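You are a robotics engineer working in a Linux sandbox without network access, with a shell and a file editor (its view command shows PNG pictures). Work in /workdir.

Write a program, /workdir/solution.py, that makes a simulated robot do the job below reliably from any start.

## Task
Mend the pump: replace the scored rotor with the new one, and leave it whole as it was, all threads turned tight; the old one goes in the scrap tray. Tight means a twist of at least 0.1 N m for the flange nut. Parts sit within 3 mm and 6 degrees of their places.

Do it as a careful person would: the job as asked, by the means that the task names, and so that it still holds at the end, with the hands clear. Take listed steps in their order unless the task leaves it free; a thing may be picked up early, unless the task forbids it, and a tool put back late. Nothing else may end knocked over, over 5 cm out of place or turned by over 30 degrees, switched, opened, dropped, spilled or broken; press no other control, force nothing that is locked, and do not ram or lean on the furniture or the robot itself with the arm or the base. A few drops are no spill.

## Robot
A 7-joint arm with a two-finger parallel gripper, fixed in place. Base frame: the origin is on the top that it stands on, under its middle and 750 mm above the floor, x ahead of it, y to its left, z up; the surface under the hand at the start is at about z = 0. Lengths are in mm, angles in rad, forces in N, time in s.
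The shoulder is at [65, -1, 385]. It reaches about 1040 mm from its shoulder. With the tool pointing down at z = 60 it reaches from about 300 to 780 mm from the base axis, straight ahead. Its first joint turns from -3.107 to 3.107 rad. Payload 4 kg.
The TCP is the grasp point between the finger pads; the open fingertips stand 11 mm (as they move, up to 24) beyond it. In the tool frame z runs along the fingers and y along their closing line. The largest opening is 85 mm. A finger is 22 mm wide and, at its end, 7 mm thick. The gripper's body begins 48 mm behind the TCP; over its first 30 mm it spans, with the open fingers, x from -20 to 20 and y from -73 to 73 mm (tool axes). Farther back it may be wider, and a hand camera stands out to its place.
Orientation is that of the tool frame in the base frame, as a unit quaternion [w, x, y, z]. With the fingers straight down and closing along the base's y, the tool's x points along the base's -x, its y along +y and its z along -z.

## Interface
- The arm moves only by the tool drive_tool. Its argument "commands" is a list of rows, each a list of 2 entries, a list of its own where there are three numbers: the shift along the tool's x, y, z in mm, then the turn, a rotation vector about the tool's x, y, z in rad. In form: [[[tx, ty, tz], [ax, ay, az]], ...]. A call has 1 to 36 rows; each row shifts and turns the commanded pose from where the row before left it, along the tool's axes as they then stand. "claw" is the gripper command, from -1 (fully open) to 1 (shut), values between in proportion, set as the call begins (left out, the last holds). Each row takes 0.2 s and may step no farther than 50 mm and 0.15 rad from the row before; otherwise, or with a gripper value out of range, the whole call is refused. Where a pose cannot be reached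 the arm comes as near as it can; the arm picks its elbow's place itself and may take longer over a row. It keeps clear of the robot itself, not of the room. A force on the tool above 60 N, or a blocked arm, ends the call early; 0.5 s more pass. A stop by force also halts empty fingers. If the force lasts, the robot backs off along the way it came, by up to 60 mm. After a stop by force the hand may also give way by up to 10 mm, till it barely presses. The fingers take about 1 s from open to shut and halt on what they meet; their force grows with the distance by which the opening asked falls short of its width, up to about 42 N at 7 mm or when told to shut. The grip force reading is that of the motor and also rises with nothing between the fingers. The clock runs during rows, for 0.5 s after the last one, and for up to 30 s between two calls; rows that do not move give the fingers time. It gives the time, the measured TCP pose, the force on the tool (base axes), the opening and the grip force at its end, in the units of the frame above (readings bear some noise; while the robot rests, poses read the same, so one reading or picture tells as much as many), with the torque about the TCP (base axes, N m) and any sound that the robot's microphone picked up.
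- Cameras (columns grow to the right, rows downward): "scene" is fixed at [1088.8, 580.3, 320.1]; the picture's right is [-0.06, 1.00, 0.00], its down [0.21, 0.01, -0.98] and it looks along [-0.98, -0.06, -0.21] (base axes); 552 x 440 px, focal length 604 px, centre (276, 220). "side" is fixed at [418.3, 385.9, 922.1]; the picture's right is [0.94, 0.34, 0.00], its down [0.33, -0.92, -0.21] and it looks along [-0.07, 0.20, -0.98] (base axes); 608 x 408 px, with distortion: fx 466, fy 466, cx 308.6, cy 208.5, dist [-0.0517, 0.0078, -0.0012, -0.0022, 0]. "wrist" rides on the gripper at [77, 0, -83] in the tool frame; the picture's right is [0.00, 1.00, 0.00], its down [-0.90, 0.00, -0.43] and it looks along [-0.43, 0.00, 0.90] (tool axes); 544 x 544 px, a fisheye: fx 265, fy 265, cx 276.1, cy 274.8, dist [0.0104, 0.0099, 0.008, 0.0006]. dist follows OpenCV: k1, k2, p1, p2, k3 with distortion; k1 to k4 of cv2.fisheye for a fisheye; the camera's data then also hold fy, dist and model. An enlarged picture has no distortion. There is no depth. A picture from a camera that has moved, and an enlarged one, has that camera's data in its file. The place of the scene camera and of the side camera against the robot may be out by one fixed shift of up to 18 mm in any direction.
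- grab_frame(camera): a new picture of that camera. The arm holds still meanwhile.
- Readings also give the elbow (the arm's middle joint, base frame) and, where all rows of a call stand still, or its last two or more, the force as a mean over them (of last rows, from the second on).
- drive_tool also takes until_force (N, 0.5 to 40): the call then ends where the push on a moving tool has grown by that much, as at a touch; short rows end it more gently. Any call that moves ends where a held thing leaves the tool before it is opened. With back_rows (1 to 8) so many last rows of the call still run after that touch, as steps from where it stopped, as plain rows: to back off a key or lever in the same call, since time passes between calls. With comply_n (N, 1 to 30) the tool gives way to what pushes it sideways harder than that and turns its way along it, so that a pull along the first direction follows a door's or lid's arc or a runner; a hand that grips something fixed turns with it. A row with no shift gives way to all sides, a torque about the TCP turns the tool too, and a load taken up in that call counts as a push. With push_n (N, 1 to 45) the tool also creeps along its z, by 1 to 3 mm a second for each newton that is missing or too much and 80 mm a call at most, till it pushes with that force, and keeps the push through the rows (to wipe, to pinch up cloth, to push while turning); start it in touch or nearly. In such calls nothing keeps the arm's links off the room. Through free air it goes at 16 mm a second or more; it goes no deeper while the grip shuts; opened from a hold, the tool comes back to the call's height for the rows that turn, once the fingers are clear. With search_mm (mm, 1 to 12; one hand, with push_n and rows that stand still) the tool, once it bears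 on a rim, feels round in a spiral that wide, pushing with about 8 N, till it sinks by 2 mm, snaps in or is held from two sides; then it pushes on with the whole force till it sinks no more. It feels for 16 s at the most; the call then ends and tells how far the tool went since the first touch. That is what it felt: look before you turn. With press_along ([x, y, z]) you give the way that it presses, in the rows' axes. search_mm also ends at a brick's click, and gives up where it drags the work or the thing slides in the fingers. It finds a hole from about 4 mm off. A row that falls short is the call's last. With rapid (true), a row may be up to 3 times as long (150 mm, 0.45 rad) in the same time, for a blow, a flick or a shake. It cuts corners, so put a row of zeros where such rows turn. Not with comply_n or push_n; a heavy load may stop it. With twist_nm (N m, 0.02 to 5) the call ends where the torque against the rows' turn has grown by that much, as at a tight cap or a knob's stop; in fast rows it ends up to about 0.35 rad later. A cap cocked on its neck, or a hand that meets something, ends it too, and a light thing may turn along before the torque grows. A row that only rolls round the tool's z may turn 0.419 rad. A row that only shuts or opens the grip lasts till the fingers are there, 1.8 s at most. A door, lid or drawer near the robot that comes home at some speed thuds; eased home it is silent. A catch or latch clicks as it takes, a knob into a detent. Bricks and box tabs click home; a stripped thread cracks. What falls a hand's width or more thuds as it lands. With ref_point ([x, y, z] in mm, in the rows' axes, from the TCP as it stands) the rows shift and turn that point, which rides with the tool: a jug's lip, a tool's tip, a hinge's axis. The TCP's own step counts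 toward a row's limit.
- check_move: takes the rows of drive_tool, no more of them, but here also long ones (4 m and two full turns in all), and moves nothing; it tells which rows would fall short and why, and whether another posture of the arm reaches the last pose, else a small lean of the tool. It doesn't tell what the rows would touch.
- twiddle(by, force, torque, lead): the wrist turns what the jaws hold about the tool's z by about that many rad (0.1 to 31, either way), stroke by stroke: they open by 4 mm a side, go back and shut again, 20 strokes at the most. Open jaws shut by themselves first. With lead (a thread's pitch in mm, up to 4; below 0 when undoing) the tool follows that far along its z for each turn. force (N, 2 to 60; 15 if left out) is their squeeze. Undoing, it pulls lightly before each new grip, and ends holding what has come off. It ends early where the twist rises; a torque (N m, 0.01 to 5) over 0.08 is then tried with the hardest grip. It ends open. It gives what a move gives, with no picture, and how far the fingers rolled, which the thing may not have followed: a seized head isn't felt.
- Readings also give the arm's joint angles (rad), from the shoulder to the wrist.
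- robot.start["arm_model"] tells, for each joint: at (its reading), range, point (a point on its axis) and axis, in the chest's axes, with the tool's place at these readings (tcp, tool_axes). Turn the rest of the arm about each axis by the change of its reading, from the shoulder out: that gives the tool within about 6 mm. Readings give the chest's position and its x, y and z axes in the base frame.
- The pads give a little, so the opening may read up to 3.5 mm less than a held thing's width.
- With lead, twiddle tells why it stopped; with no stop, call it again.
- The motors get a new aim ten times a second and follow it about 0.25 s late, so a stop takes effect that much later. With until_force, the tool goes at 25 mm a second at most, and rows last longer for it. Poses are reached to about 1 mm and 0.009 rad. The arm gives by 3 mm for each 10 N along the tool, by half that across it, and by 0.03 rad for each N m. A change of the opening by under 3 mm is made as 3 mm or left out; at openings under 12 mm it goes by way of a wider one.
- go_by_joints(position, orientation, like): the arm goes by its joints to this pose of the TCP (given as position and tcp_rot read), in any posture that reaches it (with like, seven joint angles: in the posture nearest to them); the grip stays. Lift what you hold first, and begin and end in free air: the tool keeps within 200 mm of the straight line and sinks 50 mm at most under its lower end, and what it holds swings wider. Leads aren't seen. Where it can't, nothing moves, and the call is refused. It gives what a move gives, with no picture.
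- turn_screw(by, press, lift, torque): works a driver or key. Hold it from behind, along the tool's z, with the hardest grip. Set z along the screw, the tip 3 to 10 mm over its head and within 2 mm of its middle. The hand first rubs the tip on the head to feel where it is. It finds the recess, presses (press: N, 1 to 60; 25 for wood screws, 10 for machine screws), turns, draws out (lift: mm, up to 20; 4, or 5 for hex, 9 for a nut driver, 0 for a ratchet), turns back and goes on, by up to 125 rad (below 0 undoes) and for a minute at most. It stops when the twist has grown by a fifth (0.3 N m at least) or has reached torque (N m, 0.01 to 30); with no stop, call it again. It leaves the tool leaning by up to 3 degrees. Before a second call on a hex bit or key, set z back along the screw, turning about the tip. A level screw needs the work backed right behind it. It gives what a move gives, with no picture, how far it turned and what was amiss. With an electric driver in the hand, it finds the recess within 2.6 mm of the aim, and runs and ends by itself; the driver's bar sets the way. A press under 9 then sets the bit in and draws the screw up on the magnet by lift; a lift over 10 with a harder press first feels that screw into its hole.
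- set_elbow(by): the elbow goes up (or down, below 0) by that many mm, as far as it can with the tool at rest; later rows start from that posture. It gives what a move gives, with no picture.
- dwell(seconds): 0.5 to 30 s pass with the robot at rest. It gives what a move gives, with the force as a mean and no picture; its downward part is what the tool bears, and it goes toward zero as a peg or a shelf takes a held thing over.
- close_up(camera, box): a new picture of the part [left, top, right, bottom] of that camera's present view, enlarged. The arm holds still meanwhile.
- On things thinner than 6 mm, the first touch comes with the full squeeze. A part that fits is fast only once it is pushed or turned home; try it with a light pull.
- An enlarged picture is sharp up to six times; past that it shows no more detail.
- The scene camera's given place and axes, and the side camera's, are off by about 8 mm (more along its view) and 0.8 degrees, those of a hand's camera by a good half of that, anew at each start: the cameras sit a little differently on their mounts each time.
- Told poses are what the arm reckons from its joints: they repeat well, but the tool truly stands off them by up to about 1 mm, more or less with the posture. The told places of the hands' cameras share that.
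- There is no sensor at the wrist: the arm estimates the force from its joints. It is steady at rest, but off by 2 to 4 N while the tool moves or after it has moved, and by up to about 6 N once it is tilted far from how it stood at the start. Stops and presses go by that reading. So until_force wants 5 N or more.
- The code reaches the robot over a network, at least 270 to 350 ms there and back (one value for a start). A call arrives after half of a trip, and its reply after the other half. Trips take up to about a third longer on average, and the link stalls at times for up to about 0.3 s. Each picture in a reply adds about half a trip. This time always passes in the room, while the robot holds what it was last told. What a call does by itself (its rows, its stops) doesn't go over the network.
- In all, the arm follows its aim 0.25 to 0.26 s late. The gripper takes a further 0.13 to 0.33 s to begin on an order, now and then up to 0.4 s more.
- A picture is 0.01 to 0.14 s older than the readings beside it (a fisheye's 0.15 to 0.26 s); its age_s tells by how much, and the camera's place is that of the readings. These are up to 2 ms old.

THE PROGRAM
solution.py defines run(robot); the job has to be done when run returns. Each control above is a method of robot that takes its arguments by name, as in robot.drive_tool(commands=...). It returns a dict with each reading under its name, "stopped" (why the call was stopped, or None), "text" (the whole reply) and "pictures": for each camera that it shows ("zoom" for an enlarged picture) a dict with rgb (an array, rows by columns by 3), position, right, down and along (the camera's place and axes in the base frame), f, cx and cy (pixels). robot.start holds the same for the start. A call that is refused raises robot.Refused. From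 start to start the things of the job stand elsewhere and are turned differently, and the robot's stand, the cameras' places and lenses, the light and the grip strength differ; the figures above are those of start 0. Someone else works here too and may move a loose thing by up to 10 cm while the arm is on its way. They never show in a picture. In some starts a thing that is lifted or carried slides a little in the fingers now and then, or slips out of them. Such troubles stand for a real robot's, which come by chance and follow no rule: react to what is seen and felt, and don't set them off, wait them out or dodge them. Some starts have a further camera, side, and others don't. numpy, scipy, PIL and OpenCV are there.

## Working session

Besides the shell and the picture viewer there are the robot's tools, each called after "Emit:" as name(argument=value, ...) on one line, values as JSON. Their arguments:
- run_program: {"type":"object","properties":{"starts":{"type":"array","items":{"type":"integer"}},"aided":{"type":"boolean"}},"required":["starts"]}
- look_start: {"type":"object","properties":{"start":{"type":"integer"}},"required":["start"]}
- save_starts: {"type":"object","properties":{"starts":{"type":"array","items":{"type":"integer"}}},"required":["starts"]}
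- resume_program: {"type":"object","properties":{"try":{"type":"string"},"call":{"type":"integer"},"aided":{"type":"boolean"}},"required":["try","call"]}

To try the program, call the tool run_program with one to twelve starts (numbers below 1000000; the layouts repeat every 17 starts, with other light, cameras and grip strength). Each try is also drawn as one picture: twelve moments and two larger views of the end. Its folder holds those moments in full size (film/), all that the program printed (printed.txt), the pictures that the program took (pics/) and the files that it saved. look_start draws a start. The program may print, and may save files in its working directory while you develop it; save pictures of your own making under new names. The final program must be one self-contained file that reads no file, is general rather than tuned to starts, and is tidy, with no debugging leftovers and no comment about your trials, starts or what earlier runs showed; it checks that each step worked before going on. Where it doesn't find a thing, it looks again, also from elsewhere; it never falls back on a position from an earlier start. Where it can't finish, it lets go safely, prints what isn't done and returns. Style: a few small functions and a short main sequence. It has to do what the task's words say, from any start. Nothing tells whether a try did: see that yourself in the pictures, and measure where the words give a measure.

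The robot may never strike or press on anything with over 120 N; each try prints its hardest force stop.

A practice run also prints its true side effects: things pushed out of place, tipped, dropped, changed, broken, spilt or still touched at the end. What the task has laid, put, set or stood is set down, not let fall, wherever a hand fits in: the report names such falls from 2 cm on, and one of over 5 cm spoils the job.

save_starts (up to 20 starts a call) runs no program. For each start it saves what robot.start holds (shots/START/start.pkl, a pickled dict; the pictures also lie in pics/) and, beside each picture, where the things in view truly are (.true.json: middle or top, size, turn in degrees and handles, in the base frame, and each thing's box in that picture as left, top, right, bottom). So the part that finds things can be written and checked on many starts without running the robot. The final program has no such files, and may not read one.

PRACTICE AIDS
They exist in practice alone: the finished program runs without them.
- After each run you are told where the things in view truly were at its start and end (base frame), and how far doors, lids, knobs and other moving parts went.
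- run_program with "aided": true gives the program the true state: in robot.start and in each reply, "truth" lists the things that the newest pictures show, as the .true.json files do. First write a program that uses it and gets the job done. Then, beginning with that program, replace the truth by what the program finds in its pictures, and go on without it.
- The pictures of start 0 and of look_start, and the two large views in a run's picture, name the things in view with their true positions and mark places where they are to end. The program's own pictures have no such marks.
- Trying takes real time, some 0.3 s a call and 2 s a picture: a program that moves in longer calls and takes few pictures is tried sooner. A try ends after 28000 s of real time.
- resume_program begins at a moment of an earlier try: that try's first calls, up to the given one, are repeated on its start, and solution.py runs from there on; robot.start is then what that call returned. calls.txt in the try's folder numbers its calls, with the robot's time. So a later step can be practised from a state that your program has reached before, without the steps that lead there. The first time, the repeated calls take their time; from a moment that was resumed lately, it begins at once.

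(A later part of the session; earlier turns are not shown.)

View /workdir/dev/a.png

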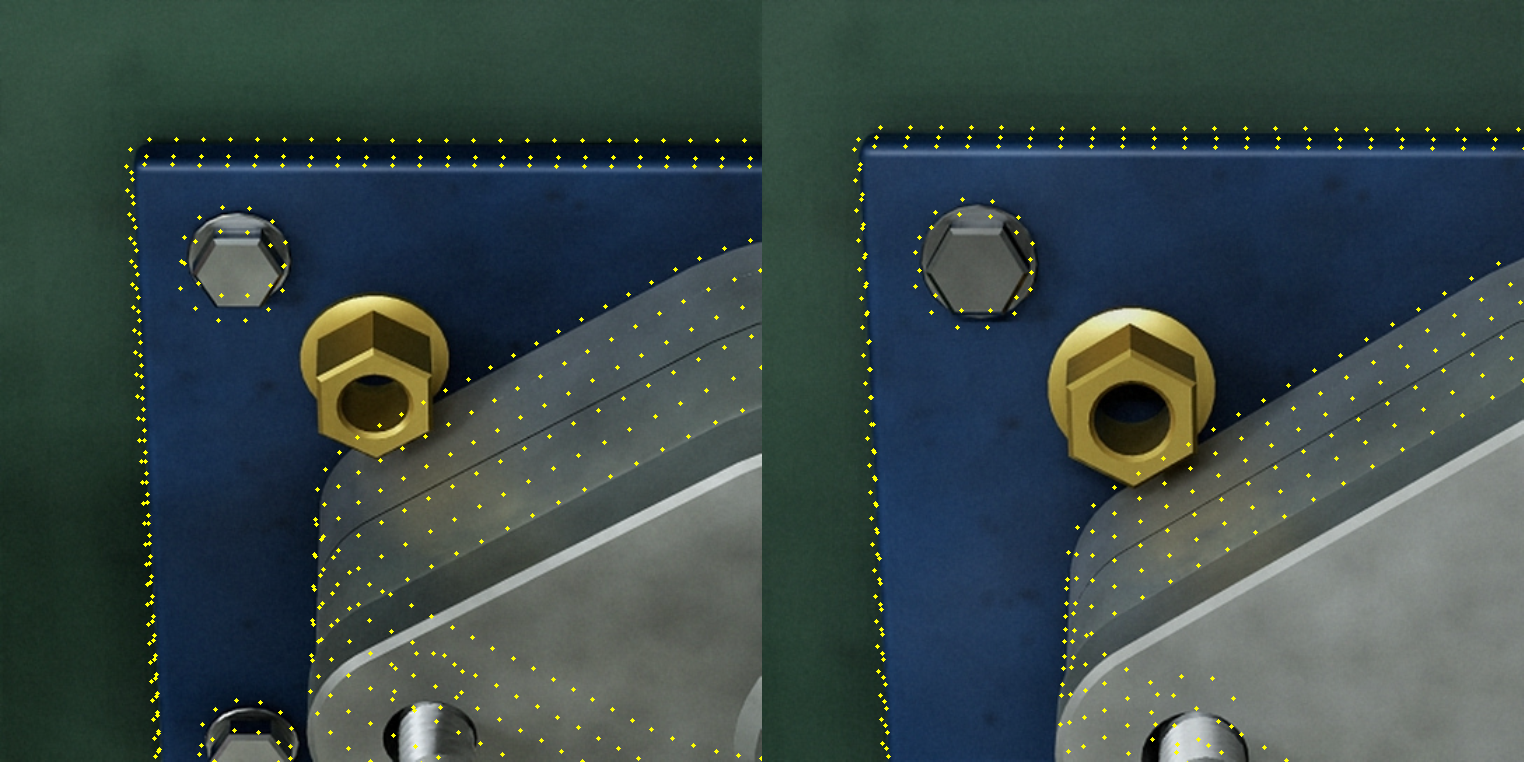

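```bash
cd /workdir; ls; wc -l src/*.py; cat dev/build.py; cat dev/mkresume.py
```

```text
dev
pics
runs
shots
solution.py
src
start0
  163 src/a_geometry.py
   78 src/b_parts.py
  234 src/c_vision.py
  145 src/d_hand.py
  175 src/e_bench.py
  391 src/f_job.py
 1186 total
import sys,glob
s=''.join(open(f).read() for f in sorted(glob.glob('/workdir/src/*.py')))
for extra in sys.argv[1:]: s+=open(f'/workdir/dev/{extra}.py').read()
compile(s,'s','exec'); open('/workdir/solution.py','w').write(s); print(len(s.split('\n')),'lines')
"""mkresume.py RUN:CALL:FIRST:LAST ...: writes dev/resume.py with the states at these calls"""
import sys,base64,zlib,os,re
sys.path.insert(0,'/workdir/dev')
from L import *
states={}
for spec in sys.argv[1:]:
    run,call,first,last=spec.split(':'); call=int(call)
    g=Log(run); start=int(run.split('start')[1].split('_')[0])
    st=pickle.load(open(f'/workdir/shots/{start}/start.pkl','rb'))
    model=st['arm_model']; chest=st['chest position']
    table=grid((np.array(model['point'][0])*[1,1,0]+chest)*[1,1,0],200,4); bare=np.zeros(table.shape[:2],bool)
    W={'cover':g.P@shift(z=36),'scored rotor':g.P@shift(z=13),'nut 1':g.P@shift(-50,0,45),'nut 2':g.P@shift(50,0,45)}
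    for i,e in enumerate(g.L):
        if e['call']>call: break
        mount=e['mount']
        if e['pic'].get('model')=='fisheye':
            v=g.v(i); sh=v.shows(table)&(norm(table-v.eye,axis=-1)<1.8*v.eye[2]); bare[sh]=is_table(v.plan(table,4))[sh]
        for n,r,*_ in e['res']:
            if r[1]>0.5 and n!='pump': W[n]=r[0]
    for l in open(f'/workdir/runs/{run}/trace.txt'):
        m=re.match(r'\d+  DROP (.*) \[(\S+) (\S+) (\S+) .* call (\d+)',l)
        if m and call-3<=int(m[5])<=call: W[m[1]]=g.P@shift(*map(float,m.groups()[1:4]))
    W['pump']=g.P
    clock=float([l for l in open(f'/workdir/runs/{run}/calls.txt') if l.startswith(f'{call} ')][0].split()[1])
    print(spec,clock,{n:g.rel(w) for n,w in W.items()})
    states[clock]=(call,first,last,model,mount.tolist(),{n:w.tolist() for n,w in W.items()},np.packbits(bare).tobytes())
blob=base64.b64encode(zlib.compress(pickle.dumps(states))).decode()
open('/workdir/dev/resume.py','w').write(f'''

import base64 as _b64, zlib as _z
_states = _pk.loads(_z.decompress(_b64.b64decode({blob!r})))
_run1 = run
def run(robot):
    _N[0], _a, _b, _model, _mount, _W, _bare = _states[min(_states, key=lambda c: abs(c - robot.start['clock']))]
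    def _restore(bench):
        bench.hand.mount = np.array(_mount)
        for p in [bench.pump, bench.ring, bench.tray, bench.cover, bench.old, bench.new, *bench.nuts]:
            if p.name in _W: p.where = np.array(_W[p.name])
        bench.heading = yaw_of(bench.pump.where) - np.pi / 2
        bench.bare[:] = np.unpackbits(np.frombuffer(_bare, np.uint8))[:bench.bare.size].reshape(bench.bare.shape)
    _names = [s.__name__ for s in STEPS]
    STEPS[:] = [_restore] + STEPS[_names.index(_a):_names.index(_b or _a) + 1]
    r = robot.dwell(seconds=0.5); r = dict(r); r['pictures'] = robot.grab_frame(camera='wrist')['pictures']; r['arm_model'] = _model; r['stopped'] = None
    _N[0] += 2
    class R:
        start, Refused = r, robot.Refused
        def __getattr__(s, n): return getattr(robot, n)
    _run1(R())
''')
os.system('python3 /workdir/dev/build.py debug resume')
```

```bash
cd /workdir; cat src/a_geometry.py src/b_parts.py
```

```text
"""Mend the pump: swap the scored rotor for the new one, guided by the hand camera.

Lengths are in mm and poses are 4 x 4 matrices in the base frame. A part's origin is the middle
of its foot and its z axis points up. Parts are found by fitting their edges to pictures.
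"""
from collections import namedtuple
from contextlib import suppress

import cv2
import numpy as np
from numpy.lib.stride_tricks import sliding_window_view
from numpy.linalg import inv, norm
from scipy.optimize import least_squares
from scipy.spatial import KDTree
from scipy.spatial.transform import Rotation

UP = np.array([0.0, 0.0, 1.0])


# ---------------------------------------------------------------- geometry

def pose(place=(0, 0, 0), turn=(0, 0, 0)):
    """The pose with this origin and this rotation vector."""
    matrix = np.eye(4)
    matrix[:3, :3], matrix[:3, 3] = cv2.Rodrigues(np.array(turn, float))[0], place
    return matrix


def shift(x=0.0, y=0.0, z=0.0):
    return pose((x, y, z))


def spin(angle):
    return pose(turn=(0, 0, angle))


def tip(angle):
    return pose(turn=(0, angle, 0))


def apply(matrix, points):
    return np.asarray(points) @ matrix[:3, :3].T + matrix[:3, 3]


def turn_of(matrix):
    return Rotation.from_matrix(matrix[:3, :3]).as_rotvec()


def wrap(angle, folds=1):
    """The smallest angle that looks the same on a thing with so many like sides."""
    return ((angle * folds + np.pi) % (2 * np.pi) - np.pi) / folds


def yaw_of(matrix):
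    """The direction in which the x axis points, taken from the y axis so that a lean is ignored."""
    return np.arctan2(-matrix[0, 1], matrix[1, 1])


def levelled(matrix):
    return pose(matrix[:3, 3]) @ spin(yaw_of(matrix))


def tilt_of(matrix):
    return np.arccos(np.clip(matrix[2, 2], -1, 1))


def apart(a, b):
    """The level distance between two poses."""
    return norm(a[:2, 3] - b[:2, 3])


def unit(vectors):
    return vectors / norm(vectors, axis=-1, keepdims=True)


# ---------------------------------------------------------------- shapes

def circle(radius, x=0.0, y=0.0, corners=48):
    angles = np.linspace(0, 2 * np.pi, corners, endpoint=False)
    return np.c_[x + radius * np.cos(angles), y + radius * np.sin(angles)]


def hull(*outlines):
    return cv2.convexHull(np.vstack(outlines).astype(np.float32))[:, 0].astype(float)


def slab(x, y, radius):
    """A rectangle with these half sides and round corners."""
    return hull(*(circle(radius, i * (x - radius), j * (y - radius), 16)
                  for i in (-1, 1) for j in (-1, 1)))


def inset(outline, by):
    sides = unit(np.roll(outline, -1, 0) - outline)
    before = np.roll(sides, 1, 0)
    mitre = (sides + before) / (1 + (sides * before).sum(1))[:, None]
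    return outline + by * mitre[:, ::-1] * [-1, 1]


def trace(outline, z, spacing):
    """Evenly spaced points on a level outline, each followed by the line's direction."""
    sides = np.roll(outline, -1, 0) - outline
    ends = np.cumsum(norm(sides, axis=1))
    along = np.arange(spacing / 2, ends[-1], spacing)
    side = np.searchsorted(ends, along)
    ways = unit(sides)[side]
    points = (outline + sides)[side] - ways * (ends[side] - along)[:, None]
    return np.c_[points, np.full(len(side), z), ways, np.zeros(len(side))]


class Shape:
    """Prisms (outline, foot, top, chamfer) and lines (outline, z), with so many like sides."""

    def __init__(self, folds, prisms, lines=()):
        self.folds, self.prisms = folds, prisms
        self.radius = max(norm(prism[0], axis=1).max() for prism in prisms)
        self.height = max(prism[2] for prism in prisms)
        self.size = np.hypot(self.radius, self.height / 2)
        self.spacing = self.radius ** 0.6 / 5
        lines = list(lines)
        for outline, foot, top, chamfer in prisms:
            lines += [(outline, foot), (outline, top - chamfer)]
            lines += [(inset(outline, chamfer), top)] if chamfer else []
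        self.rims = np.vstack([trace(outline, z, self.spacing) for outline, z in lines])
        self.corner = np.array([-self.radius, -self.radius, 0]) - 1
        self.solid = np.zeros([int(4 * self.radius) + 5] * 2 + [int(2 * self.height) + 5], bool)
        for outline, foot, top, chamfer in prisms:
            face = np.zeros(self.solid.shape[:2], np.uint8)
            cells = 2 * (inset(outline, 0.6) - self.corner[:2])
            cv2.fillPoly(face, [np.round(cells[:, ::-1]).astype(np.int32)], 1)
            self.solid[face > 0, int(2 * foot) + 3:int(2 * top) + 2] = True

    def contains(self, points):
        cells = np.clip(2 * (points - self.corner) + 0.5, 0, np.array(self.solid.shape) - 1)
        return self.solid[tuple(np.moveaxis(cells.astype(int), -1, 0))]

    def edges(self, eye):
        """The points, with their directions, on the edges that are seen from this place."""
        found = [self.rims]
        for outline, foot, top, chamfer in self.prisms:
            sides = unit(np.roll(outline, -1, 0) - outline)
            faces = (sides[:, ::-1] * [1, -1] * (eye[:2] - outline)).sum(1) > 0
            sharp = (sides * np.roll(sides, 1, 0)).sum(1) < 0.7
            corners = outline[(faces != np.roll(faces, 1)) | (faces & sharp)]
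            levels = np.arange(foot + self.spacing / 2, top - chamfer, self.spacing)
            found += [[*corner, z, *UP] for corner in corners for z in levels]
        edges = np.vstack(found)
        steps = 1 + 1.6 * self.size * np.linspace(0, 1, 30)[:, None, None] ** 1.6
        edges = edges[~self.contains(edges[:, :3] + steps * unit(eye - edges[:, :3])).any(0)]
        return edges[:, :3], edges[:, 3:]

    def footing(self, where):
        """The point under the shape's middle at the height of its lowest edge."""
        lowest = apply(where, self.rims[:, :3])[:, 2].min()
        return np.r_[apply(where, UP * self.height / 2)[:2], lowest]

    def turns(self, tilts):
        """Rotations with these tilts that stand for all others to about a quarter of a radian."""
        spins = np.arange(0, 2 * np.pi / self.folds, 0.13 * self.size / self.radius)
        return [spin(way) @ tip(tilt) @ spin(angle) for tilt in tilts for angle in spins
                for way in np.linspace(0, 2 * np.pi, int(1 + 25 * np.sin(tilt)), endpoint=False)]


def polar(radius_at, corners):
    angles = np.linspace(0, 2 * np.pi, corners, endpoint=False)
    return radius_at(angles)[:, None] * circle(1, corners=corners)


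def lobes(angle):
    return 18.5 - 2.9 * np.cos(6 * angle) + 0.3 * np.cos(12 * angle) + 0.15 * np.cos(18 * angle)


def teeth(angle, wider=0.0):
    """The ring's inside: seven round teeth, one of them on the x axis."""
    off = wrap(angle, 7)
    half_chord = np.sqrt(np.maximum((7.1 - wider) ** 2 - (26.1 * np.sin(off)) ** 2, 0))
    return np.where(half_chord > 0, 26.1 * np.cos(off) - half_chord, np.inf).clip(0, 25.25 + wider)


def nut_prisms(x=0.0, z=0.0):
    hexagon = circle(7.47, corners=6)[:, ::-1] * [-1, 1]
    return [(circle(8.6, x), z, z + 1.4, 0), (hexagon + [x, 0], z + 2.5, z + 11, 0.5)]


STUDS = (-50, 50)
ROTOR_SEAT, CAVITY_FLOOR, BODY_TOP, COVER_TOP, STUD_TOP, TRAY_FLOOR = 13, 21, 36, 45, 53.5, 4
PITCH, NUT_HANG = 1.25, 28.3

LOZENGE = hull(circle(39.9, corners=96), *(circle(13, x) for x in STUDS))
PLATE = (slab(84, 48, 1), 0, 5, 0.7)
NUT = Shape(6, nut_prisms(), [(circle(4.4), 11), (circle(3.8), 10.5), (circle(4.4), 0)])
COVER = Shape(2, [(LOZENGE, 0, 9, 0.8), (circle(16), 10.7, 24.8, 1)],
              [(circle(11.9), 24.8), (circle(7.25), 24.8), (circle(7.25), 0)]
              + [(circle(4.8, x), z) for x in STUDS for z in (0, 9)])
ROTOR = Shape(6, [(circle(6.4), 0, 8, 0), (polar(lobes, 120), 8.6, 22.2, 0.6), (circle(7), 22.2, 65.2, 0)])
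RING = Shape(7, [(circle(30.7), 0, 1, 0)],
             [(polar(teeth, 210), 0.2), (polar(lambda angle: teeth(angle, 0.8), 210), 1)])
BODY = Shape(2, [PLATE] + [(LOZENGE, 5, top, 0) for top in range(BODY_TOP, 10, -6)]
             + [(circle(4, x), BODY_TOP, STUD_TOP, 0.8) for x in STUDS]
             + [(circle(6, x, y), 5, 10.5, 0) for x in (-72, 72) for y in (-36, 36)])
PUMP = Shape(2, [PLATE, (LOZENGE, 5, COVER_TOP, 0.8), (circle(16), 46.7, 60.8, 1), (circle(7), 61, 78.2, 0)]
             + [prism for x in STUDS for prism in nut_prisms(x, COVER_TOP)], [(circle(11.9), 60.8)])
TRAY = Shape(2, [(slab(60, 65, 10), 0, 31, 0)])

# Colours, as bounds on green / red and on blue / green.
BRASS, BROWN = ((0.66, 0), (1.1, 0.64)), ((0.33, 0), (0.66, 0.76))
STEEL, STEEL_OR_BLUE = ((0.83, 0.78), (1.17, 1.17)), ((0.83, 0.78), (9, 9))
RED = ((0, 0.7), (0.55, 9))

# How far a fit may shift and turn a guess.
LOOSE, LEVEL = (5, 5, 5, 0.1, 0.1, 0.2), (5, 5, 1e-3, 1e-5, 1e-5, 0.2)


class Part:
    """A thing to be found, and its pose as last seen.

    The fingers close to the first of its widths, or to the last if it is upside down, and reach
    down to its shoulder. On a flat top it comes to rest at one of its tilts; against other things
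    it may lie at any tilt short of its tumble.
    """

    def __init__(self, name, shape, colour, widths=(), shoulder=0.0, tilts=(0,), tumble=0.0, play=LOOSE):
        self.name, self.shape, self.colour, self.play = name, shape, colour, play
        self.widths, self.shoulder, self.tilts, self.tumble = widths, shoulder, tilts, tumble
        self.where = None

    @property
    def upturned(self):
        return self.where[2, 2] < -0.8

    @property
    def width(self):
        return self.widths[-1 if self.upturned else 0]

    def middle(self):
        return apply(self.where, UP * self.shape.height / 2)

    def footing(self):
        return self.shape.footing(self.where)
```

```bash
cd /workdir; cat src/c_vision.py
```

```text
# ---------------------------------------------------------------- pictures

CAMERA = (77, 0, 83)
SURE, LIKELY = 0.6, 0.5
MOUNT_PLAY = (4, 3, 7, 0.008, 0.008, 0.008)
Fit = namedtuple('Fit', 'where share edges')


def finger_reach(opening):
    """How far the fingertips stand beyond the TCP."""
    return 24.6 - 13.6 * (opening / 85) ** 2.6


def in_hand(points, opening):
    """Which points, given in the hand's frame, lie within its fingers or its body."""
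    x, side, back = points[..., 0], abs(points[..., 1]), points[..., 2] + finger_reach(opening) + 1
    gap = side - opening / 2
    fingers = (back > 0) & (gap > -0.7) & (gap < 9 + 0.6 * back) & (abs(x) < 12.5 + back / 8)
    return fingers | ((back > 68) & (side < 75) & (x > -45) & (x < 110))


def edge_field(rgb):
    """Colour gradients as complex numbers, squared so that either side may be the brighter."""
    soft = cv2.GaussianBlur(np.sqrt(rgb.astype(np.float32) + 8), (0, 0), 0.9)
    slope = cv2.Sobel(soft, -1, 1, 0) + 1j * cv2.Sobel(soft, -1, 0, 1)
    return ((slope / 8) ** 2).sum(2).astype(np.complex64)


def is_table(rgb):
    red, green, blue = np.moveaxis(rgb + 5.0, -1, 0)
    return (green ** 2 > 1.13 * red * blue) & (green > red) & (green > 0.92 * blue) & (green < 1.5 * blue)


def has_colour(rgb, colour):
    ratios = (rgb[..., 1:] + 5.0) / (rgb[..., :2] + 5.0)
    return ((ratios > colour[0]) & (ratios < colour[1])).all(-1) & (rgb.max(-1) > 40) & ~is_table(rgb)


def blur(mask, cells):
    return cv2.GaussianBlur(mask.astype(np.float32), (0, 0), cells)


def sample(image, pixels):
    return cv2.remap(image, pixels.astype(np.float32), None, cv2.INTER_LINEAR)


class View:
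    """A picture of the hand camera, with the hand's pose and the error of the camera's mount."""

    def __init__(self, picture, tool, opening, mount):
        self.picture, self.rgb, self.tool, self.opening = picture, picture['rgb'], tool, opening
        self.told = pose((apply(tool, CAMERA) + picture['position']) / 2)
        self.told[:3, :3] = np.transpose([picture[axis] for axis in ('right', 'down', 'along')])
        self.field = edge_field(self.rgb)[..., None].view(np.float32)
        self.floor = -np.inf
        self.remount(mount)

    def remount(self, mount):
        seat = self.tool @ shift(*CAMERA)
        camera = seat @ pose(mount[:3], mount[3:]) @ inv(seat) @ self.told
        self.eye, self.to_camera = camera[:3, 3], inv(camera)

    def project(self, points):
        lens, local = self.picture, apply(self.to_camera, points)
        off_axis = norm(local[..., :2], axis=-1, keepdims=True) + 1e-9
        angle = np.arctan2(off_axis, local[..., 2:])
        if lens.get('model') == 'fisheye':
            radius = angle * np.polyval([*lens['dist'][::-1], 1], angle ** 2)
        else:
            radius = np.tan(np.minimum(angle, 1.5))
        return local[..., :2] / off_axis * radius * lens['f'] + [lens['cx'], lens['cy']]

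    def shows(self, points):
        """Which points lie in the picture and the lens's circle, above the floor, not behind the hand."""
        pixels = self.project(points)
        shown = ((pixels > 3) & (pixels < np.array(self.rgb.shape[1::-1]) - 4)).all(-1)
        shown &= (unit(points - self.eye) @ self.to_camera[2, :3] > 0.46) & (points[..., 2] > self.floor)
        eye, rays = apply(inv(self.tool), self.eye), (points - self.eye) @ self.tool[:3, :3]
        for x in (12, 4, -4, -12):
            part_way = (x - eye[0]) / np.minimum(rays[..., :1], -1e-6)
            shown &= (part_way[..., 0] > 1) | ~in_hand(eye + part_way * rays, self.opening)
        return shown

    def scale(self, point):
        """Pixels for each mm at this point."""
        return self.picture['f'] / norm(point - self.eye)

    def plan(self, points, step):
        """The colours at a grid of points with this step."""
        soft = blur(self.rgb, max(0.4 * step * self.scale(points.mean((0, 1))), 0.1))
        return sample(soft, self.project(points))

    def at_level(self, points, z):
        """Where the lines of sight through these points meet a level."""
        rays = points - self.eye
        return self.eye + rays * (z - self.eye[2]) / rays[..., 2:]

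    def outline(self, shape, where):
        """The shape's edges that this picture shows, evenly spread, as points and directions."""
        points, ways = shape.edges(apply(inv(where), self.eye))
        placed = apply(where, points)
        shown = np.flatnonzero(self.shows(placed))
        cells = np.round(self.project(placed[shown]) / self.scale(where[:3, 3]) / shape.spacing)
        shown = shown[np.unique(cells @ [1, 1j], return_index=True)[1]]
        return points[shown], ways[shown]

    def match(self, shape, where, reach):
        """Pairs the shape's edge points with the picture's edges that lie within reach of them."""
        points, ways = self.outline(shape, where)
        if len(points) < 10:
            return np.zeros((0, 3)), np.zeros((0, 2)), np.zeros((0, 2)), 10
        pixels = self.project(apply(where, points))
        across = unit(self.project(apply(where, points + 0.01 * ways)) - pixels)[:, ::-1] * [1, -1]
        scale = self.scale(where[:3, 3])
        span = max(reach * scale, 1.2)
        offsets = np.arange(-np.ceil(span), np.ceil(span) + 0.1, 0.5)
        field = sample(self.field, pixels[:, None] + offsets[:, None] * across[:, None]) @ [1, 1j]
        power = (field * (across @ [1, -1j])[:, None] ** 2).real
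        left, mid, right = (np.sqrt(power.clip(0))[:, i:len(offsets) - 2 + i] for i in range(3))
        peaks = (mid > left) & (mid >= right) & (mid > 0.07) & (power > 0.8 * abs(field))[:, 1:-1]
        merit = peaks * np.minimum(mid, 0.4) * np.exp(-2 * (offsets[1:-1] / span) ** 2)
        best = np.arange(len(points)), merit.argmax(1)
        bend = np.minimum(left[best] - 2 * mid[best] + right[best], -1e-6)
        offset = offsets[best[1] + 1] + (left[best] - right[best]) / bend / 4
        found = (merit[best] > 0) & (abs(offset) < span)
        targets = pixels + offset[:, None] * across
        return points[found], targets[found], across[found] / scale, len(points)


def grid(middle, half, step):
    """A level square of points round the middle; rows run along y and columns along x."""
    line = step * np.arange(-half, half + 1)
    return np.dstack([*np.meshgrid(line, line), np.zeros((len(line),) * 2)]) + middle


def search(views, shape, turns, footings, span):
    """Slides the shape, in each rotation, over level squares; gives the most promising poses."""
    step = shape.size / 20
    slide, margin = int(span / step) + 1, 32
    tallest = max((np.ptp(shape.rims[:, :3] @ turn[2, :3]) for turn in turns), default=0)
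    heights, matches = 3 * step * np.arange(tallest / step / 3 + 1), []
    for footing in footings:
        layers = [grid(footing + height * UP, slide + margin, step) for height in heights]
        fields = np.array([[edge_field(view.plan(layer, step)) for layer in layers] for view in views])
        stacks = sliding_window_view(fields / (abs(fields) + 0.1), (2 * slide + 1,) * 2, (2, 3))
        for turn in turns:
            guess = pose(footing - shape.footing(turn)) @ turn
            score = np.zeros((2 * slide + 1,) * 2)
            for view, stack in zip(views, stacks):
                points, ways = view.outline(shape, guess)
                if len(points) < 10:
                    continue
                ends = apply(guess, [points, points + 0.01 * ways])
                layer = abs(ends[0, :, 2:] - footing[2] - heights).argmin(1)
                spots = (view.at_level(ends, footing[2] + heights[layer, None]) - footing)[..., :2]
                cells = np.clip(np.round(spots[0] / step).astype(int) + margin, 0, 2 * margin)
                weights = -(unit(spots[1] - spots[0]) @ [1, -1j]).astype(np.complex64) ** 2
                score += np.tensordot(weights, stack[layer, cells[:, 1], cells[:, 0]], 1).real / len(points)
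            row, column = np.unravel_index(score.argmax(), score.shape)
            matches.append((score.max(), shift((column - slide) * step, (row - slide) * step) @ guess))
    matches.sort(key=lambda match: -match[0])
    return [where for _, where in matches[:int(5 + 2.5 * len(matches) ** 0.5)]]


def fit(views, shape, where, play, reach):
    """Refines a pose within the play of its three shifts and turns; gives the share confirmed too."""
    play, change = np.array(play, float), np.zeros(6)

    def misses(by):
        now = where @ pose(by[:3], by[3:])
        return np.concatenate([((view.project(apply(now, points)) - targets) * across).sum(1)
                               for view, (points, targets, across, _) in zip(views, matches)])

    for radius in np.geomspace(reach, 0.35, 10):
        matches = [view.match(shape, where @ pose(change[:3], change[3:]), radius) for view in views]
        miss = misses(change)
        slopes = np.array([(misses(change + 1e-4 * axis) - miss) / 1e-4 for axis in np.eye(6)])
        weighted = slopes * 3000 / (len(miss) + 1) / (1 + (2.5 * miss / radius) ** 2)
        change -= np.linalg.solve(weighted @ slopes.T + np.diag(play ** -2),
                                  weighted @ miss + change / play ** 2)
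    edges = sum(match[3] for match in matches)
    return Fit(where @ pose(change[:3], change[3:]), sum(len(match[0]) for match in matches) / edges, edges)


def coloured(view, part, where):
    """Whether the picture shows the part's colour at that pose."""
    points = view.outline(part.shape, where)[0] * [0.85, 0.85, 1]
    if len(points) < 10:
        return False
    return has_colour(sample(view.rgb, view.project(apply(where, points))[None]), part.colour).mean() > 0.25


def recognise(views, part, guesses):
    """The pose near any of these guesses that explains most, and the share of its edges confirmed."""
    for reach, keep in ((part.shape.size / 7, 5), (part.shape.size / 20, 1)):
        fits = [fit(views, part.shape, where, part.play, reach) for where in guesses]
        fits = sorted((found for found in fits if coloured(views[-1], part, found.where)),
                      key=lambda found: found.edges * (0.35 - found.share))[:keep]
        guesses = [found.where for found in fits]
    return fits[0][:2] if fits else (None, 0)


def likely_places(view, part):
    """Blobs of the part's colour, of about its size and with table round them, best first."""
    points = grid([*view.eye[:2], 10], 200, 3)
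    rgb, shown, cells = view.plan(points, 3), view.shows(points), part.shape.radius / 5
    mask, table = has_colour(rgb, part.colour) & shown, is_table(rgb)
    blobs = blur(mask, cells) - blur(mask, 2 * cells)
    merit = blobs * (0.1 + 2 * blur(table, 1.4 * cells) - blur(table, cells)) ** 2
    peaks = merit == cv2.dilate(merit, np.ones((int(1.5 * cells) * 2 + 1,) * 2))
    peaks &= (blobs > 0.05) & (blur(table, cells + 14) > 0.2)
    places, merits = points[peaks], merit[peaks]
    if part.where is not None:
        merits = merits / (100 + norm(places - part.footing(), axis=1)) ** 2
    return places[np.argsort(-merits)]


def solve_mount(views, sightings):
    """The error of the camera's mount that makes these sightings of the shut pump agree."""
    points = PUMP.rims[::8, :3]
    seen = [view.project(apply(where, points)) for view, where in zip(views, sightings)]

    def misses(x):
        where = pose((x[6], x[7], 0), (0, 0, x[8]))
        for view in views:
            view.remount(x[:6])
        errors = [(view.project(apply(where, points)) - pixels) / view.scale(where[:3, 3])
                  for view, pixels in zip(views, seen)]
        return np.r_[np.ravel(errors) / np.sqrt(len(points)), 0.1 * x[:6] / MOUNT_PLAY]

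    start = np.r_[np.zeros(6), sightings[0][:2, 3], yaw_of(sightings[0])]
    x = least_squares(misses, start, x_scale='jac').x
    return x[:6], pose((x[6], x[7], 0), (0, 0, x[8])), norm(misses(x)) / np.sqrt(len(views))
```

```bash
cd /workdir; cat src/d_hand.py src/e_bench.py
```

```text
# ---------------------------------------------------------------- the hand

FLIP = pose(turn=(np.pi, 0, 0))
STILL = [[0, 0, 0], [0, 0, 0]]


class Mishap(Exception):
    """A step went wrong; another try may mend it."""


def down(place, heading, lean=0.0):
    """The hand pointing down with its camera toward the heading and its wrist leaning away."""
    return pose(place) @ spin(heading) @ tip(-lean)


class Hand:
    """The arm. The hand's frame sits at the TCP, with z back up the fingers and x toward the camera."""

    def __init__(self, robot):
        self.robot, self.mount = robot, np.zeros(6)
        self.load, self.grasp, self.held_width, self.strength = None, None, 0, 30
        model = robot.start['arm_model']
        joints = np.array(model['point'])
        self.shoulder = joints[0] * [1, 1, 0] + robot.start['chest position']
        self.arm_length = norm(joints[3] - joints[1]) + norm(joints[5] - joints[3])
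        self.wrist = UP * norm(joints[5] - model['tcp'])
        self.posture = model['at']
        self.note(robot.start)
        self.aim = self.tool
        self.lens = View(robot.start['pictures']['wrist'], self.tool, self.opening, self.mount)

    def note(self, reply):
        """Takes in the readings of a reply and notices a lost load."""
        turn = Rotation.from_quat(np.roll(reply['tcp_rot'], -1)).as_rotvec()
        self.tool = pose(reply['position'], turn) @ FLIP
        if reply['stopped']:
            self.aim = self.tool
        self.reading, self.opening, self.joints = reply, reply['width'], reply['joint angles']
        if self.load:
            self.load.where = self.tool @ self.grasp
            if self.opening < self.held_width - 6:
                self.load, self.aim = None, self.tool
                raise Mishap('it slipped out of the fingers')
        return reply

    def azimuth(self, place):
        return np.arctan2(place[1] - self.shoulder[1], place[0] - self.shoulder[0])

    def reaches(self, target):
        """Whether the elbow and the last joint allow this pose."""
        wrist = apply(target, self.wrist)
        out, roll = wrist - self.shoulder, wrap(yaw_of(target) - self.azimuth(wrist))
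        return norm(out[:2]) > 260 and norm(out) < self.arm_length - 12 and abs(roll) < 2.9

    def rows_to(self, target, step):
        """Rows along a straight line, turning the way round that the last joint allows."""
        start, line = self.aim, target[:3, 3] - self.aim[:3, 3]
        turn = wrap(yaw_of(target) - yaw_of(start))
        if abs(turn) > 0.3:
            here, there = self.azimuth(start[:3, 3]), self.azimuth(target[:3, 3])
            roll = self.joints[6] + wrap(yaw_of(start) - here - self.joints[6])
            turn = wrap(yaw_of(target) - there) - roll + wrap(there - here)
        lean = turn_of(inv(spin(turn) @ start) @ target)
        count = int(max(norm(line) / step, (abs(turn) + norm(lean)) / 0.14)) + 1
        path = [pose(start[:3, 3] + part * line) @ spin(part * turn) @ pose(-start[:3, 3]) @ start
                @ pose(turn=part * lean) @ FLIP for part in np.linspace(0, 1, count + 1)]
        steps = [inv(before) @ after for before, after in zip(path, path[1:])]
        return [[step[:3, 3].tolist(), turn_of(step).tolist()] for step in steps]

    def go(self, target, step=35, touch=0):
        """Moves to a pose. Given a force of touch, it stops at that and tells whether it did."""
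        rows = self.rows_to(target, step) + [STILL] * (0 if touch else 2)
        options = {'until_force': touch} if touch else {}
        self.aim = target
        for first in range(0, len(rows), 36):
            reply = self.note(self.robot.drive_tool(commands=rows[first:first + 36], **options))
            if reply['stopped'] and touch:
                return True
            if reply['stopped']:
                raise Mishap(reply['stopped'])
        lag = inv(target) @ self.tool
        if norm(lag[:3, 3]) > 8 + touch / 2:
            self.aim = self.tool
            raise Mishap('the arm fell short')
        if not touch:
            self.aim = target @ pose(0.4 * lag[:3, 3], 0.4 * turn_of(lag))
        return False

    def unwind(self):
        """Brings the arm back to its first posture, with the elbow up, at the same pose of the hand."""
        azimuth = self.azimuth(self.tool[:3, 3])
        like = [azimuth, *self.posture[1:6], wrap(yaw_of(self.tool) - azimuth)]
        position, orientation = self.reading['position'], self.reading['tcp_rot']
        with suppress(self.robot.Refused):
            self.note(self.robot.go_by_joints(position=position, orientation=orientation, like=like))
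        self.aim = self.tool

    def jaws(self, opening):
        return self.note(self.robot.drive_tool(commands=[STILL], claw=1 - 2 * min(opening, 85) / 85))

    def open(self, opening):
        self.load = None
        self.jaws(opening)

    def hold(self, part):
        """Shuts the fingers on a part and notes how it lies in them."""
        self.strength = self.jaws(0)['grip_force']
        if not part.width - 3 < self.opening < part.width + 6:
            self.open(self.opening + 12)
            raise Mishap('the fingers missed it')
        self.load, self.grasp, self.held_width = part, inv(self.tool) @ part.where, self.opening

    def twiddle(self, by, **options):
        """Turns a nut on its thread; gives the reason for stopping, if any."""
        reply = self.note(self.robot.twiddle(by=by, lead=PITCH * np.sign(by), force=30, **options))
        self.aim = self.tool
        return reply['stopped'] or ''

    def look(self, point=None, radius=0):
        """A picture: the whole view, or the part within a radius of a point, enlarged."""
        self.note(self.robot.dwell(seconds=0.6))
        if point is None:
            reply = self.robot.grab_frame(camera='wrist')
        else:
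            self.lens.remount(self.mount)
            point = apply(self.lens.tool @ inv(self.tool), point)
            size = np.array(self.lens.rgb.shape[1::-1])
            half = np.clip(radius * self.lens.scale(point), 45, size.min() / 3)
            middle = np.clip(self.lens.project(point), half, size - half)
            box = np.r_[middle - half, middle + half].astype(int).tolist()
            reply = self.robot.close_up(camera='wrist', box=box)
        return View(next(iter(reply['pictures'].values())), self.tool, self.opening, self.mount)

    def check_load(self):
        """Looks at how the held part lies in the fingers now."""
        part = self.load
        view = self.look(part.middle(), part.shape.size + 8)
        turns = [self.tool @ tip(angle) @ self.grasp for angle in (-0.3, -0.15, 0, 0.15, 0.3)]
        footings = [part.footing() + z * UP for z in (-4, 0, 4)]
        where, share = recognise([view], part, turns + search([view], part.shape, turns, footings, 8))
        if share < LIKELY:
            raise Mishap('it cannot be made out in the fingers')
        part.where, self.grasp = where, inv(self.tool) @ where


# ---------------------------------------------------------------- the bench

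LEVELS = (0, TRAY_FLOOR, BODY_TOP, COVER_TOP)


def sits(part, seat):
    return norm(part.where[:3, 3] - seat[:3, 3]) < 3 and tilt_of(part.where) < 0.07


class Bench:
    """What is known of the job. The pump's frame has x along the studs and free table toward -y."""

    def __init__(self, hand):
        self.hand, self.heading, self.failed = hand, yaw_of(hand.tool), []
        self.table = grid(hand.shoulder * [1, 1, 0], 200, 4)
        self.bare = np.zeros(self.table.shape[:2], bool)
        self.pump = Part('pump', PUMP, STEEL_OR_BLUE)
        self.ring = Part('outer ring', RING, STEEL, play=LEVEL)
        self.tray = Part('scrap tray', TRAY, RED, play=LEVEL)
        self.cover = Part('cover', COVER, STEEL, (32, 80), 12, (0, np.pi), 1.1)
        self.old = Part('scored rotor', ROTOR, BROWN, (14,), 32.5, (0, 0.6, 1.85), 2.6)
        self.new = Part('new rotor', ROTOR, STEEL, (14,), 32.5, (0, 0.6, 1.85), 2.6)
        self.nuts = [Part(f'nut {number}', NUT, BRASS, (13,), 3.8, (0, 1.8, np.pi), 3) for number in (1, 2)]

    def others(self, part):
        things = [self.tray, self.cover, self.old, self.new, *self.nuts]
        return [thing for thing in things if thing is not part and thing.where is not None]

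    def obstacles(self, part):
        """Points on the edges of all known things but this one."""
        things = [(thing.shape, thing.where) for thing in self.others(part)] + [(BODY, self.pump.where)]
        return np.vstack([apply(where, shape.rims[:, :3]) for shape, where in things])

    def travel(self, target):
        """Goes up, across and down to a pose, high enough to clear what lies on the way."""
        hand, load = self.hand, self.hand.load
        start, clear = hand.tool, 0
        if self.pump.where is not None and apart(start, target) > 3:
            points, path = self.obstacles(load), np.linspace(start[:2, 3], target[:2, 3], 40)
            width = load.shape.radius + 18 if load else 70
            near = norm(points[:, None, :2] - path, axis=2).min(1) < width
            hang = max(end[2, 3] - load.shape.footing(end @ hand.grasp)[2] if load else 30
                       for end in (start, target))
            clear = points[near, 2].max(initial=35) + 7 + max(hang, 28)

        def corner(end):
            levels = np.linspace(max(start[2, 3], target[2, 3], clear), max(end[2, 3], clear), 8)
            poses = [shift(z=level - end[2, 3]) @ end for level in levels]
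            return next(filter(hand.reaches, poses), poses[-1])

        for stop in (corner(start), corner(target), target):
            if not np.allclose(stop, hand.tool, atol=np.array([0.02, 0.02, 0.02, 1.5])):
                hand.go(stop, step=15 if load else 40)

    def lookout(self, place, height=330):
        """A pose high over a place, drawn in toward the robot as far as its reach asks."""
        out = (place - self.hand.shoulder) * [1, 1, 0]
        place = self.hand.shoulder * [1, 1, 0] + unit(out) * np.clip(norm(out), 350, 560)
        return down(place + height * UP, self.heading)

    def vantage(self, place, back):
        """A pose for a close look at a place, so far back toward the camera's side."""
        target = down([*place[:2], 135], self.heading) @ shift(x=back)
        if self.hand.reaches(target):
            return target
        return down([*place[:2], 10], self.hand.azimuth(place), 0.5) @ shift(x=back - 40, z=130)

    def survey(self):
        """Takes a whole picture and notes where it shows bare table."""
        view = self.hand.look()
        shown = view.shows(self.table) & (norm(self.table - view.eye, axis=-1) < 1.8 * view.eye[2])
        self.bare[shown] = is_table(view.plan(self.table, 4))[shown]
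        return view

    def two_views(self, point, radius):
        """Enlarged pictures of a point from two sides, with the fingers out of the way."""
        views = []
        for back in (60, 0):
            self.travel(self.vantage(point, back))
            if self.hand.opening < 80:
                self.hand.open(85)
            views.append(self.hand.look(point, radius))
        return views

    def mistaken(self, part, where):
        """Whether this is the pose of a look-alike: the part's twin or, for the cover, the pump's body."""
        if part.shape is COVER:
            return BODY.contains(apply(inv(self.pump.where) @ where, 4 * UP))
        return any(other.shape is part.shape and apart(other.where, where) < 6 for other in self.others(part))

    def pick_out(self, views, part, turns, footings, span):
        """Recognises a part among the results of a search, and takes no look-alike for it."""
        guesses = search(views, part.shape, turns, footings, span) + [part.where] * (part.where is not None)
        where, share = recognise(views, part, [guess for guess in guesses if not self.mistaken(part, guess)])
        if share and part.shape is COVER:  # Its outline is the same from either face.
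            where, share = recognise(views, part, [where, where @ shift(z=9) @ FLIP])
        return (None, 0) if share and self.mistaken(part, where) else (where, share)

    def examine(self, part, needed):
        """Looks closely where the part should be; notes its pose and tells whether it is there."""
        shape = part.shape
        views = self.two_views(part.middle(), shape.size + 8)
        if sits(part, self.pump.where @ shift(z=ROTOR_SEAT)):
            for view in views:
                view.floor = BODY_TOP - 4
        turns = [part.where @ turn for turn in shape.turns([0])]
        where, share = self.pick_out(views, part, turns, [part.footing()], 8)
        if share > needed:
            part.where = levelled(where) if tilt_of(where) < 0.05 else where
        return share > needed

    def look_round(self, part):
        """Seeks the part round its noted place: at rest, then in the pump, then lying anyhow."""
        shape, place, best = part.shape, part.footing() * [1, 1, 0], LIKELY
        views = self.two_views(place + 30 * UP, shape.size + 50)
        askew = shape.turns(np.arange(0.25, part.tumble, 0.25))
        trials = [(shape.turns(part.tilts), [place + z * UP for z in LEVELS], 50),
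                  (askew, [place + z * UP for z in range(0, 70, 12)], 50)]
        if shape is ROTOR and apart(part.where, self.pump.where) < 70:
            cavity = [apply(self.pump.where, z * UP) for z in (ROTOR_SEAT, CAVITY_FLOOR)]
            trials.insert(1, (shape.turns([0]) + askew, cavity, 20))
        for turns, footings, span in trials:
            where, share = self.pick_out(views, part, turns, footings, span)
            if share > best:
                part.where, best = where, share
            if best > SURE:
                return

    def sightings(self, part, lookouts):
        """Poses at which the part seems to be, as seen from one high pose after another."""
        shape = part.shape
        turns, levels = shape.turns(part.tilts), LEVELS[::2] if part.tumble else [0]
        for lookout in lookouts:
            self.travel(lookout)
            for place in likely_places(self.survey(), part)[:6]:
                self.travel(lookout)
                view = self.hand.look(place, shape.size + 35)
                footings = [view.at_level(place, z + shape.height / 3) * [1, 1, 0] + z * UP for z in levels]
                where, share = self.pick_out([view], part, turns, footings, 10 + shape.size / 2)
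                if share > LIKELY and view.shows(apply(where, UP * shape.height / 2)[None]).all():
                    if 280 < norm((where[:3, 3] - self.hand.shoulder)[:2]) < 950:
                        yield where

    def confirm(self, part, doubt=False):
        """Whether the part is at or near its noted place. One that may have tumbled is sought first."""
        if not doubt and tilt_of(part.where) < 0.2 and self.examine(part, SURE):
            return True
        self.look_round(part)
        return self.examine(part, LIKELY)

    def locate(self, part, doubt=False):
        """Finds a part: about where it was last, else anywhere on the table."""
        if max(abs(self.hand.joints[2]), abs(self.hand.joints[4])) > 1.2:
            self.travel(self.lookout(apply(self.pump.where, (-150, -250, 0))))
            self.hand.unwind()
        if part.where is not None and self.confirm(part, doubt):
            return
        places = apply(self.pump.where, [(-100, 0, 0), (60, -120, 0), (-250, -60, 0), (-60, -280, 0)])
        for where in self.sightings(part, map(self.lookout, places)):
            part.where = where
            if self.confirm(part):
                return
        raise Mishap('it is nowhere to be seen')

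    def free_spots(self, wish, room):
        """Places on the free side; first those with so much room, near a wish in the pump's frame."""
        reach = norm((self.table - self.hand.shoulder)[..., :2], axis=-1)
        local = apply(inv(self.pump.where), self.table)
        usable = (reach > 380) & (reach < 670) & (local[..., 1] < 0)
        spots, taken = self.table[usable], KDTree(self.obstacles(self.hand.load)[:, :2])
        clear = 4 * cv2.distanceTransform(self.bare.astype(np.uint8), cv2.DIST_L2, 5)[usable]
        clear = np.minimum(clear, taken.query(spots[:, :2])[0])
        order = (norm(local[usable] - wish, axis=1) + 30 * np.maximum(room - clear, 0)).argsort()
        return spots[order][clear[order] > 30]
```

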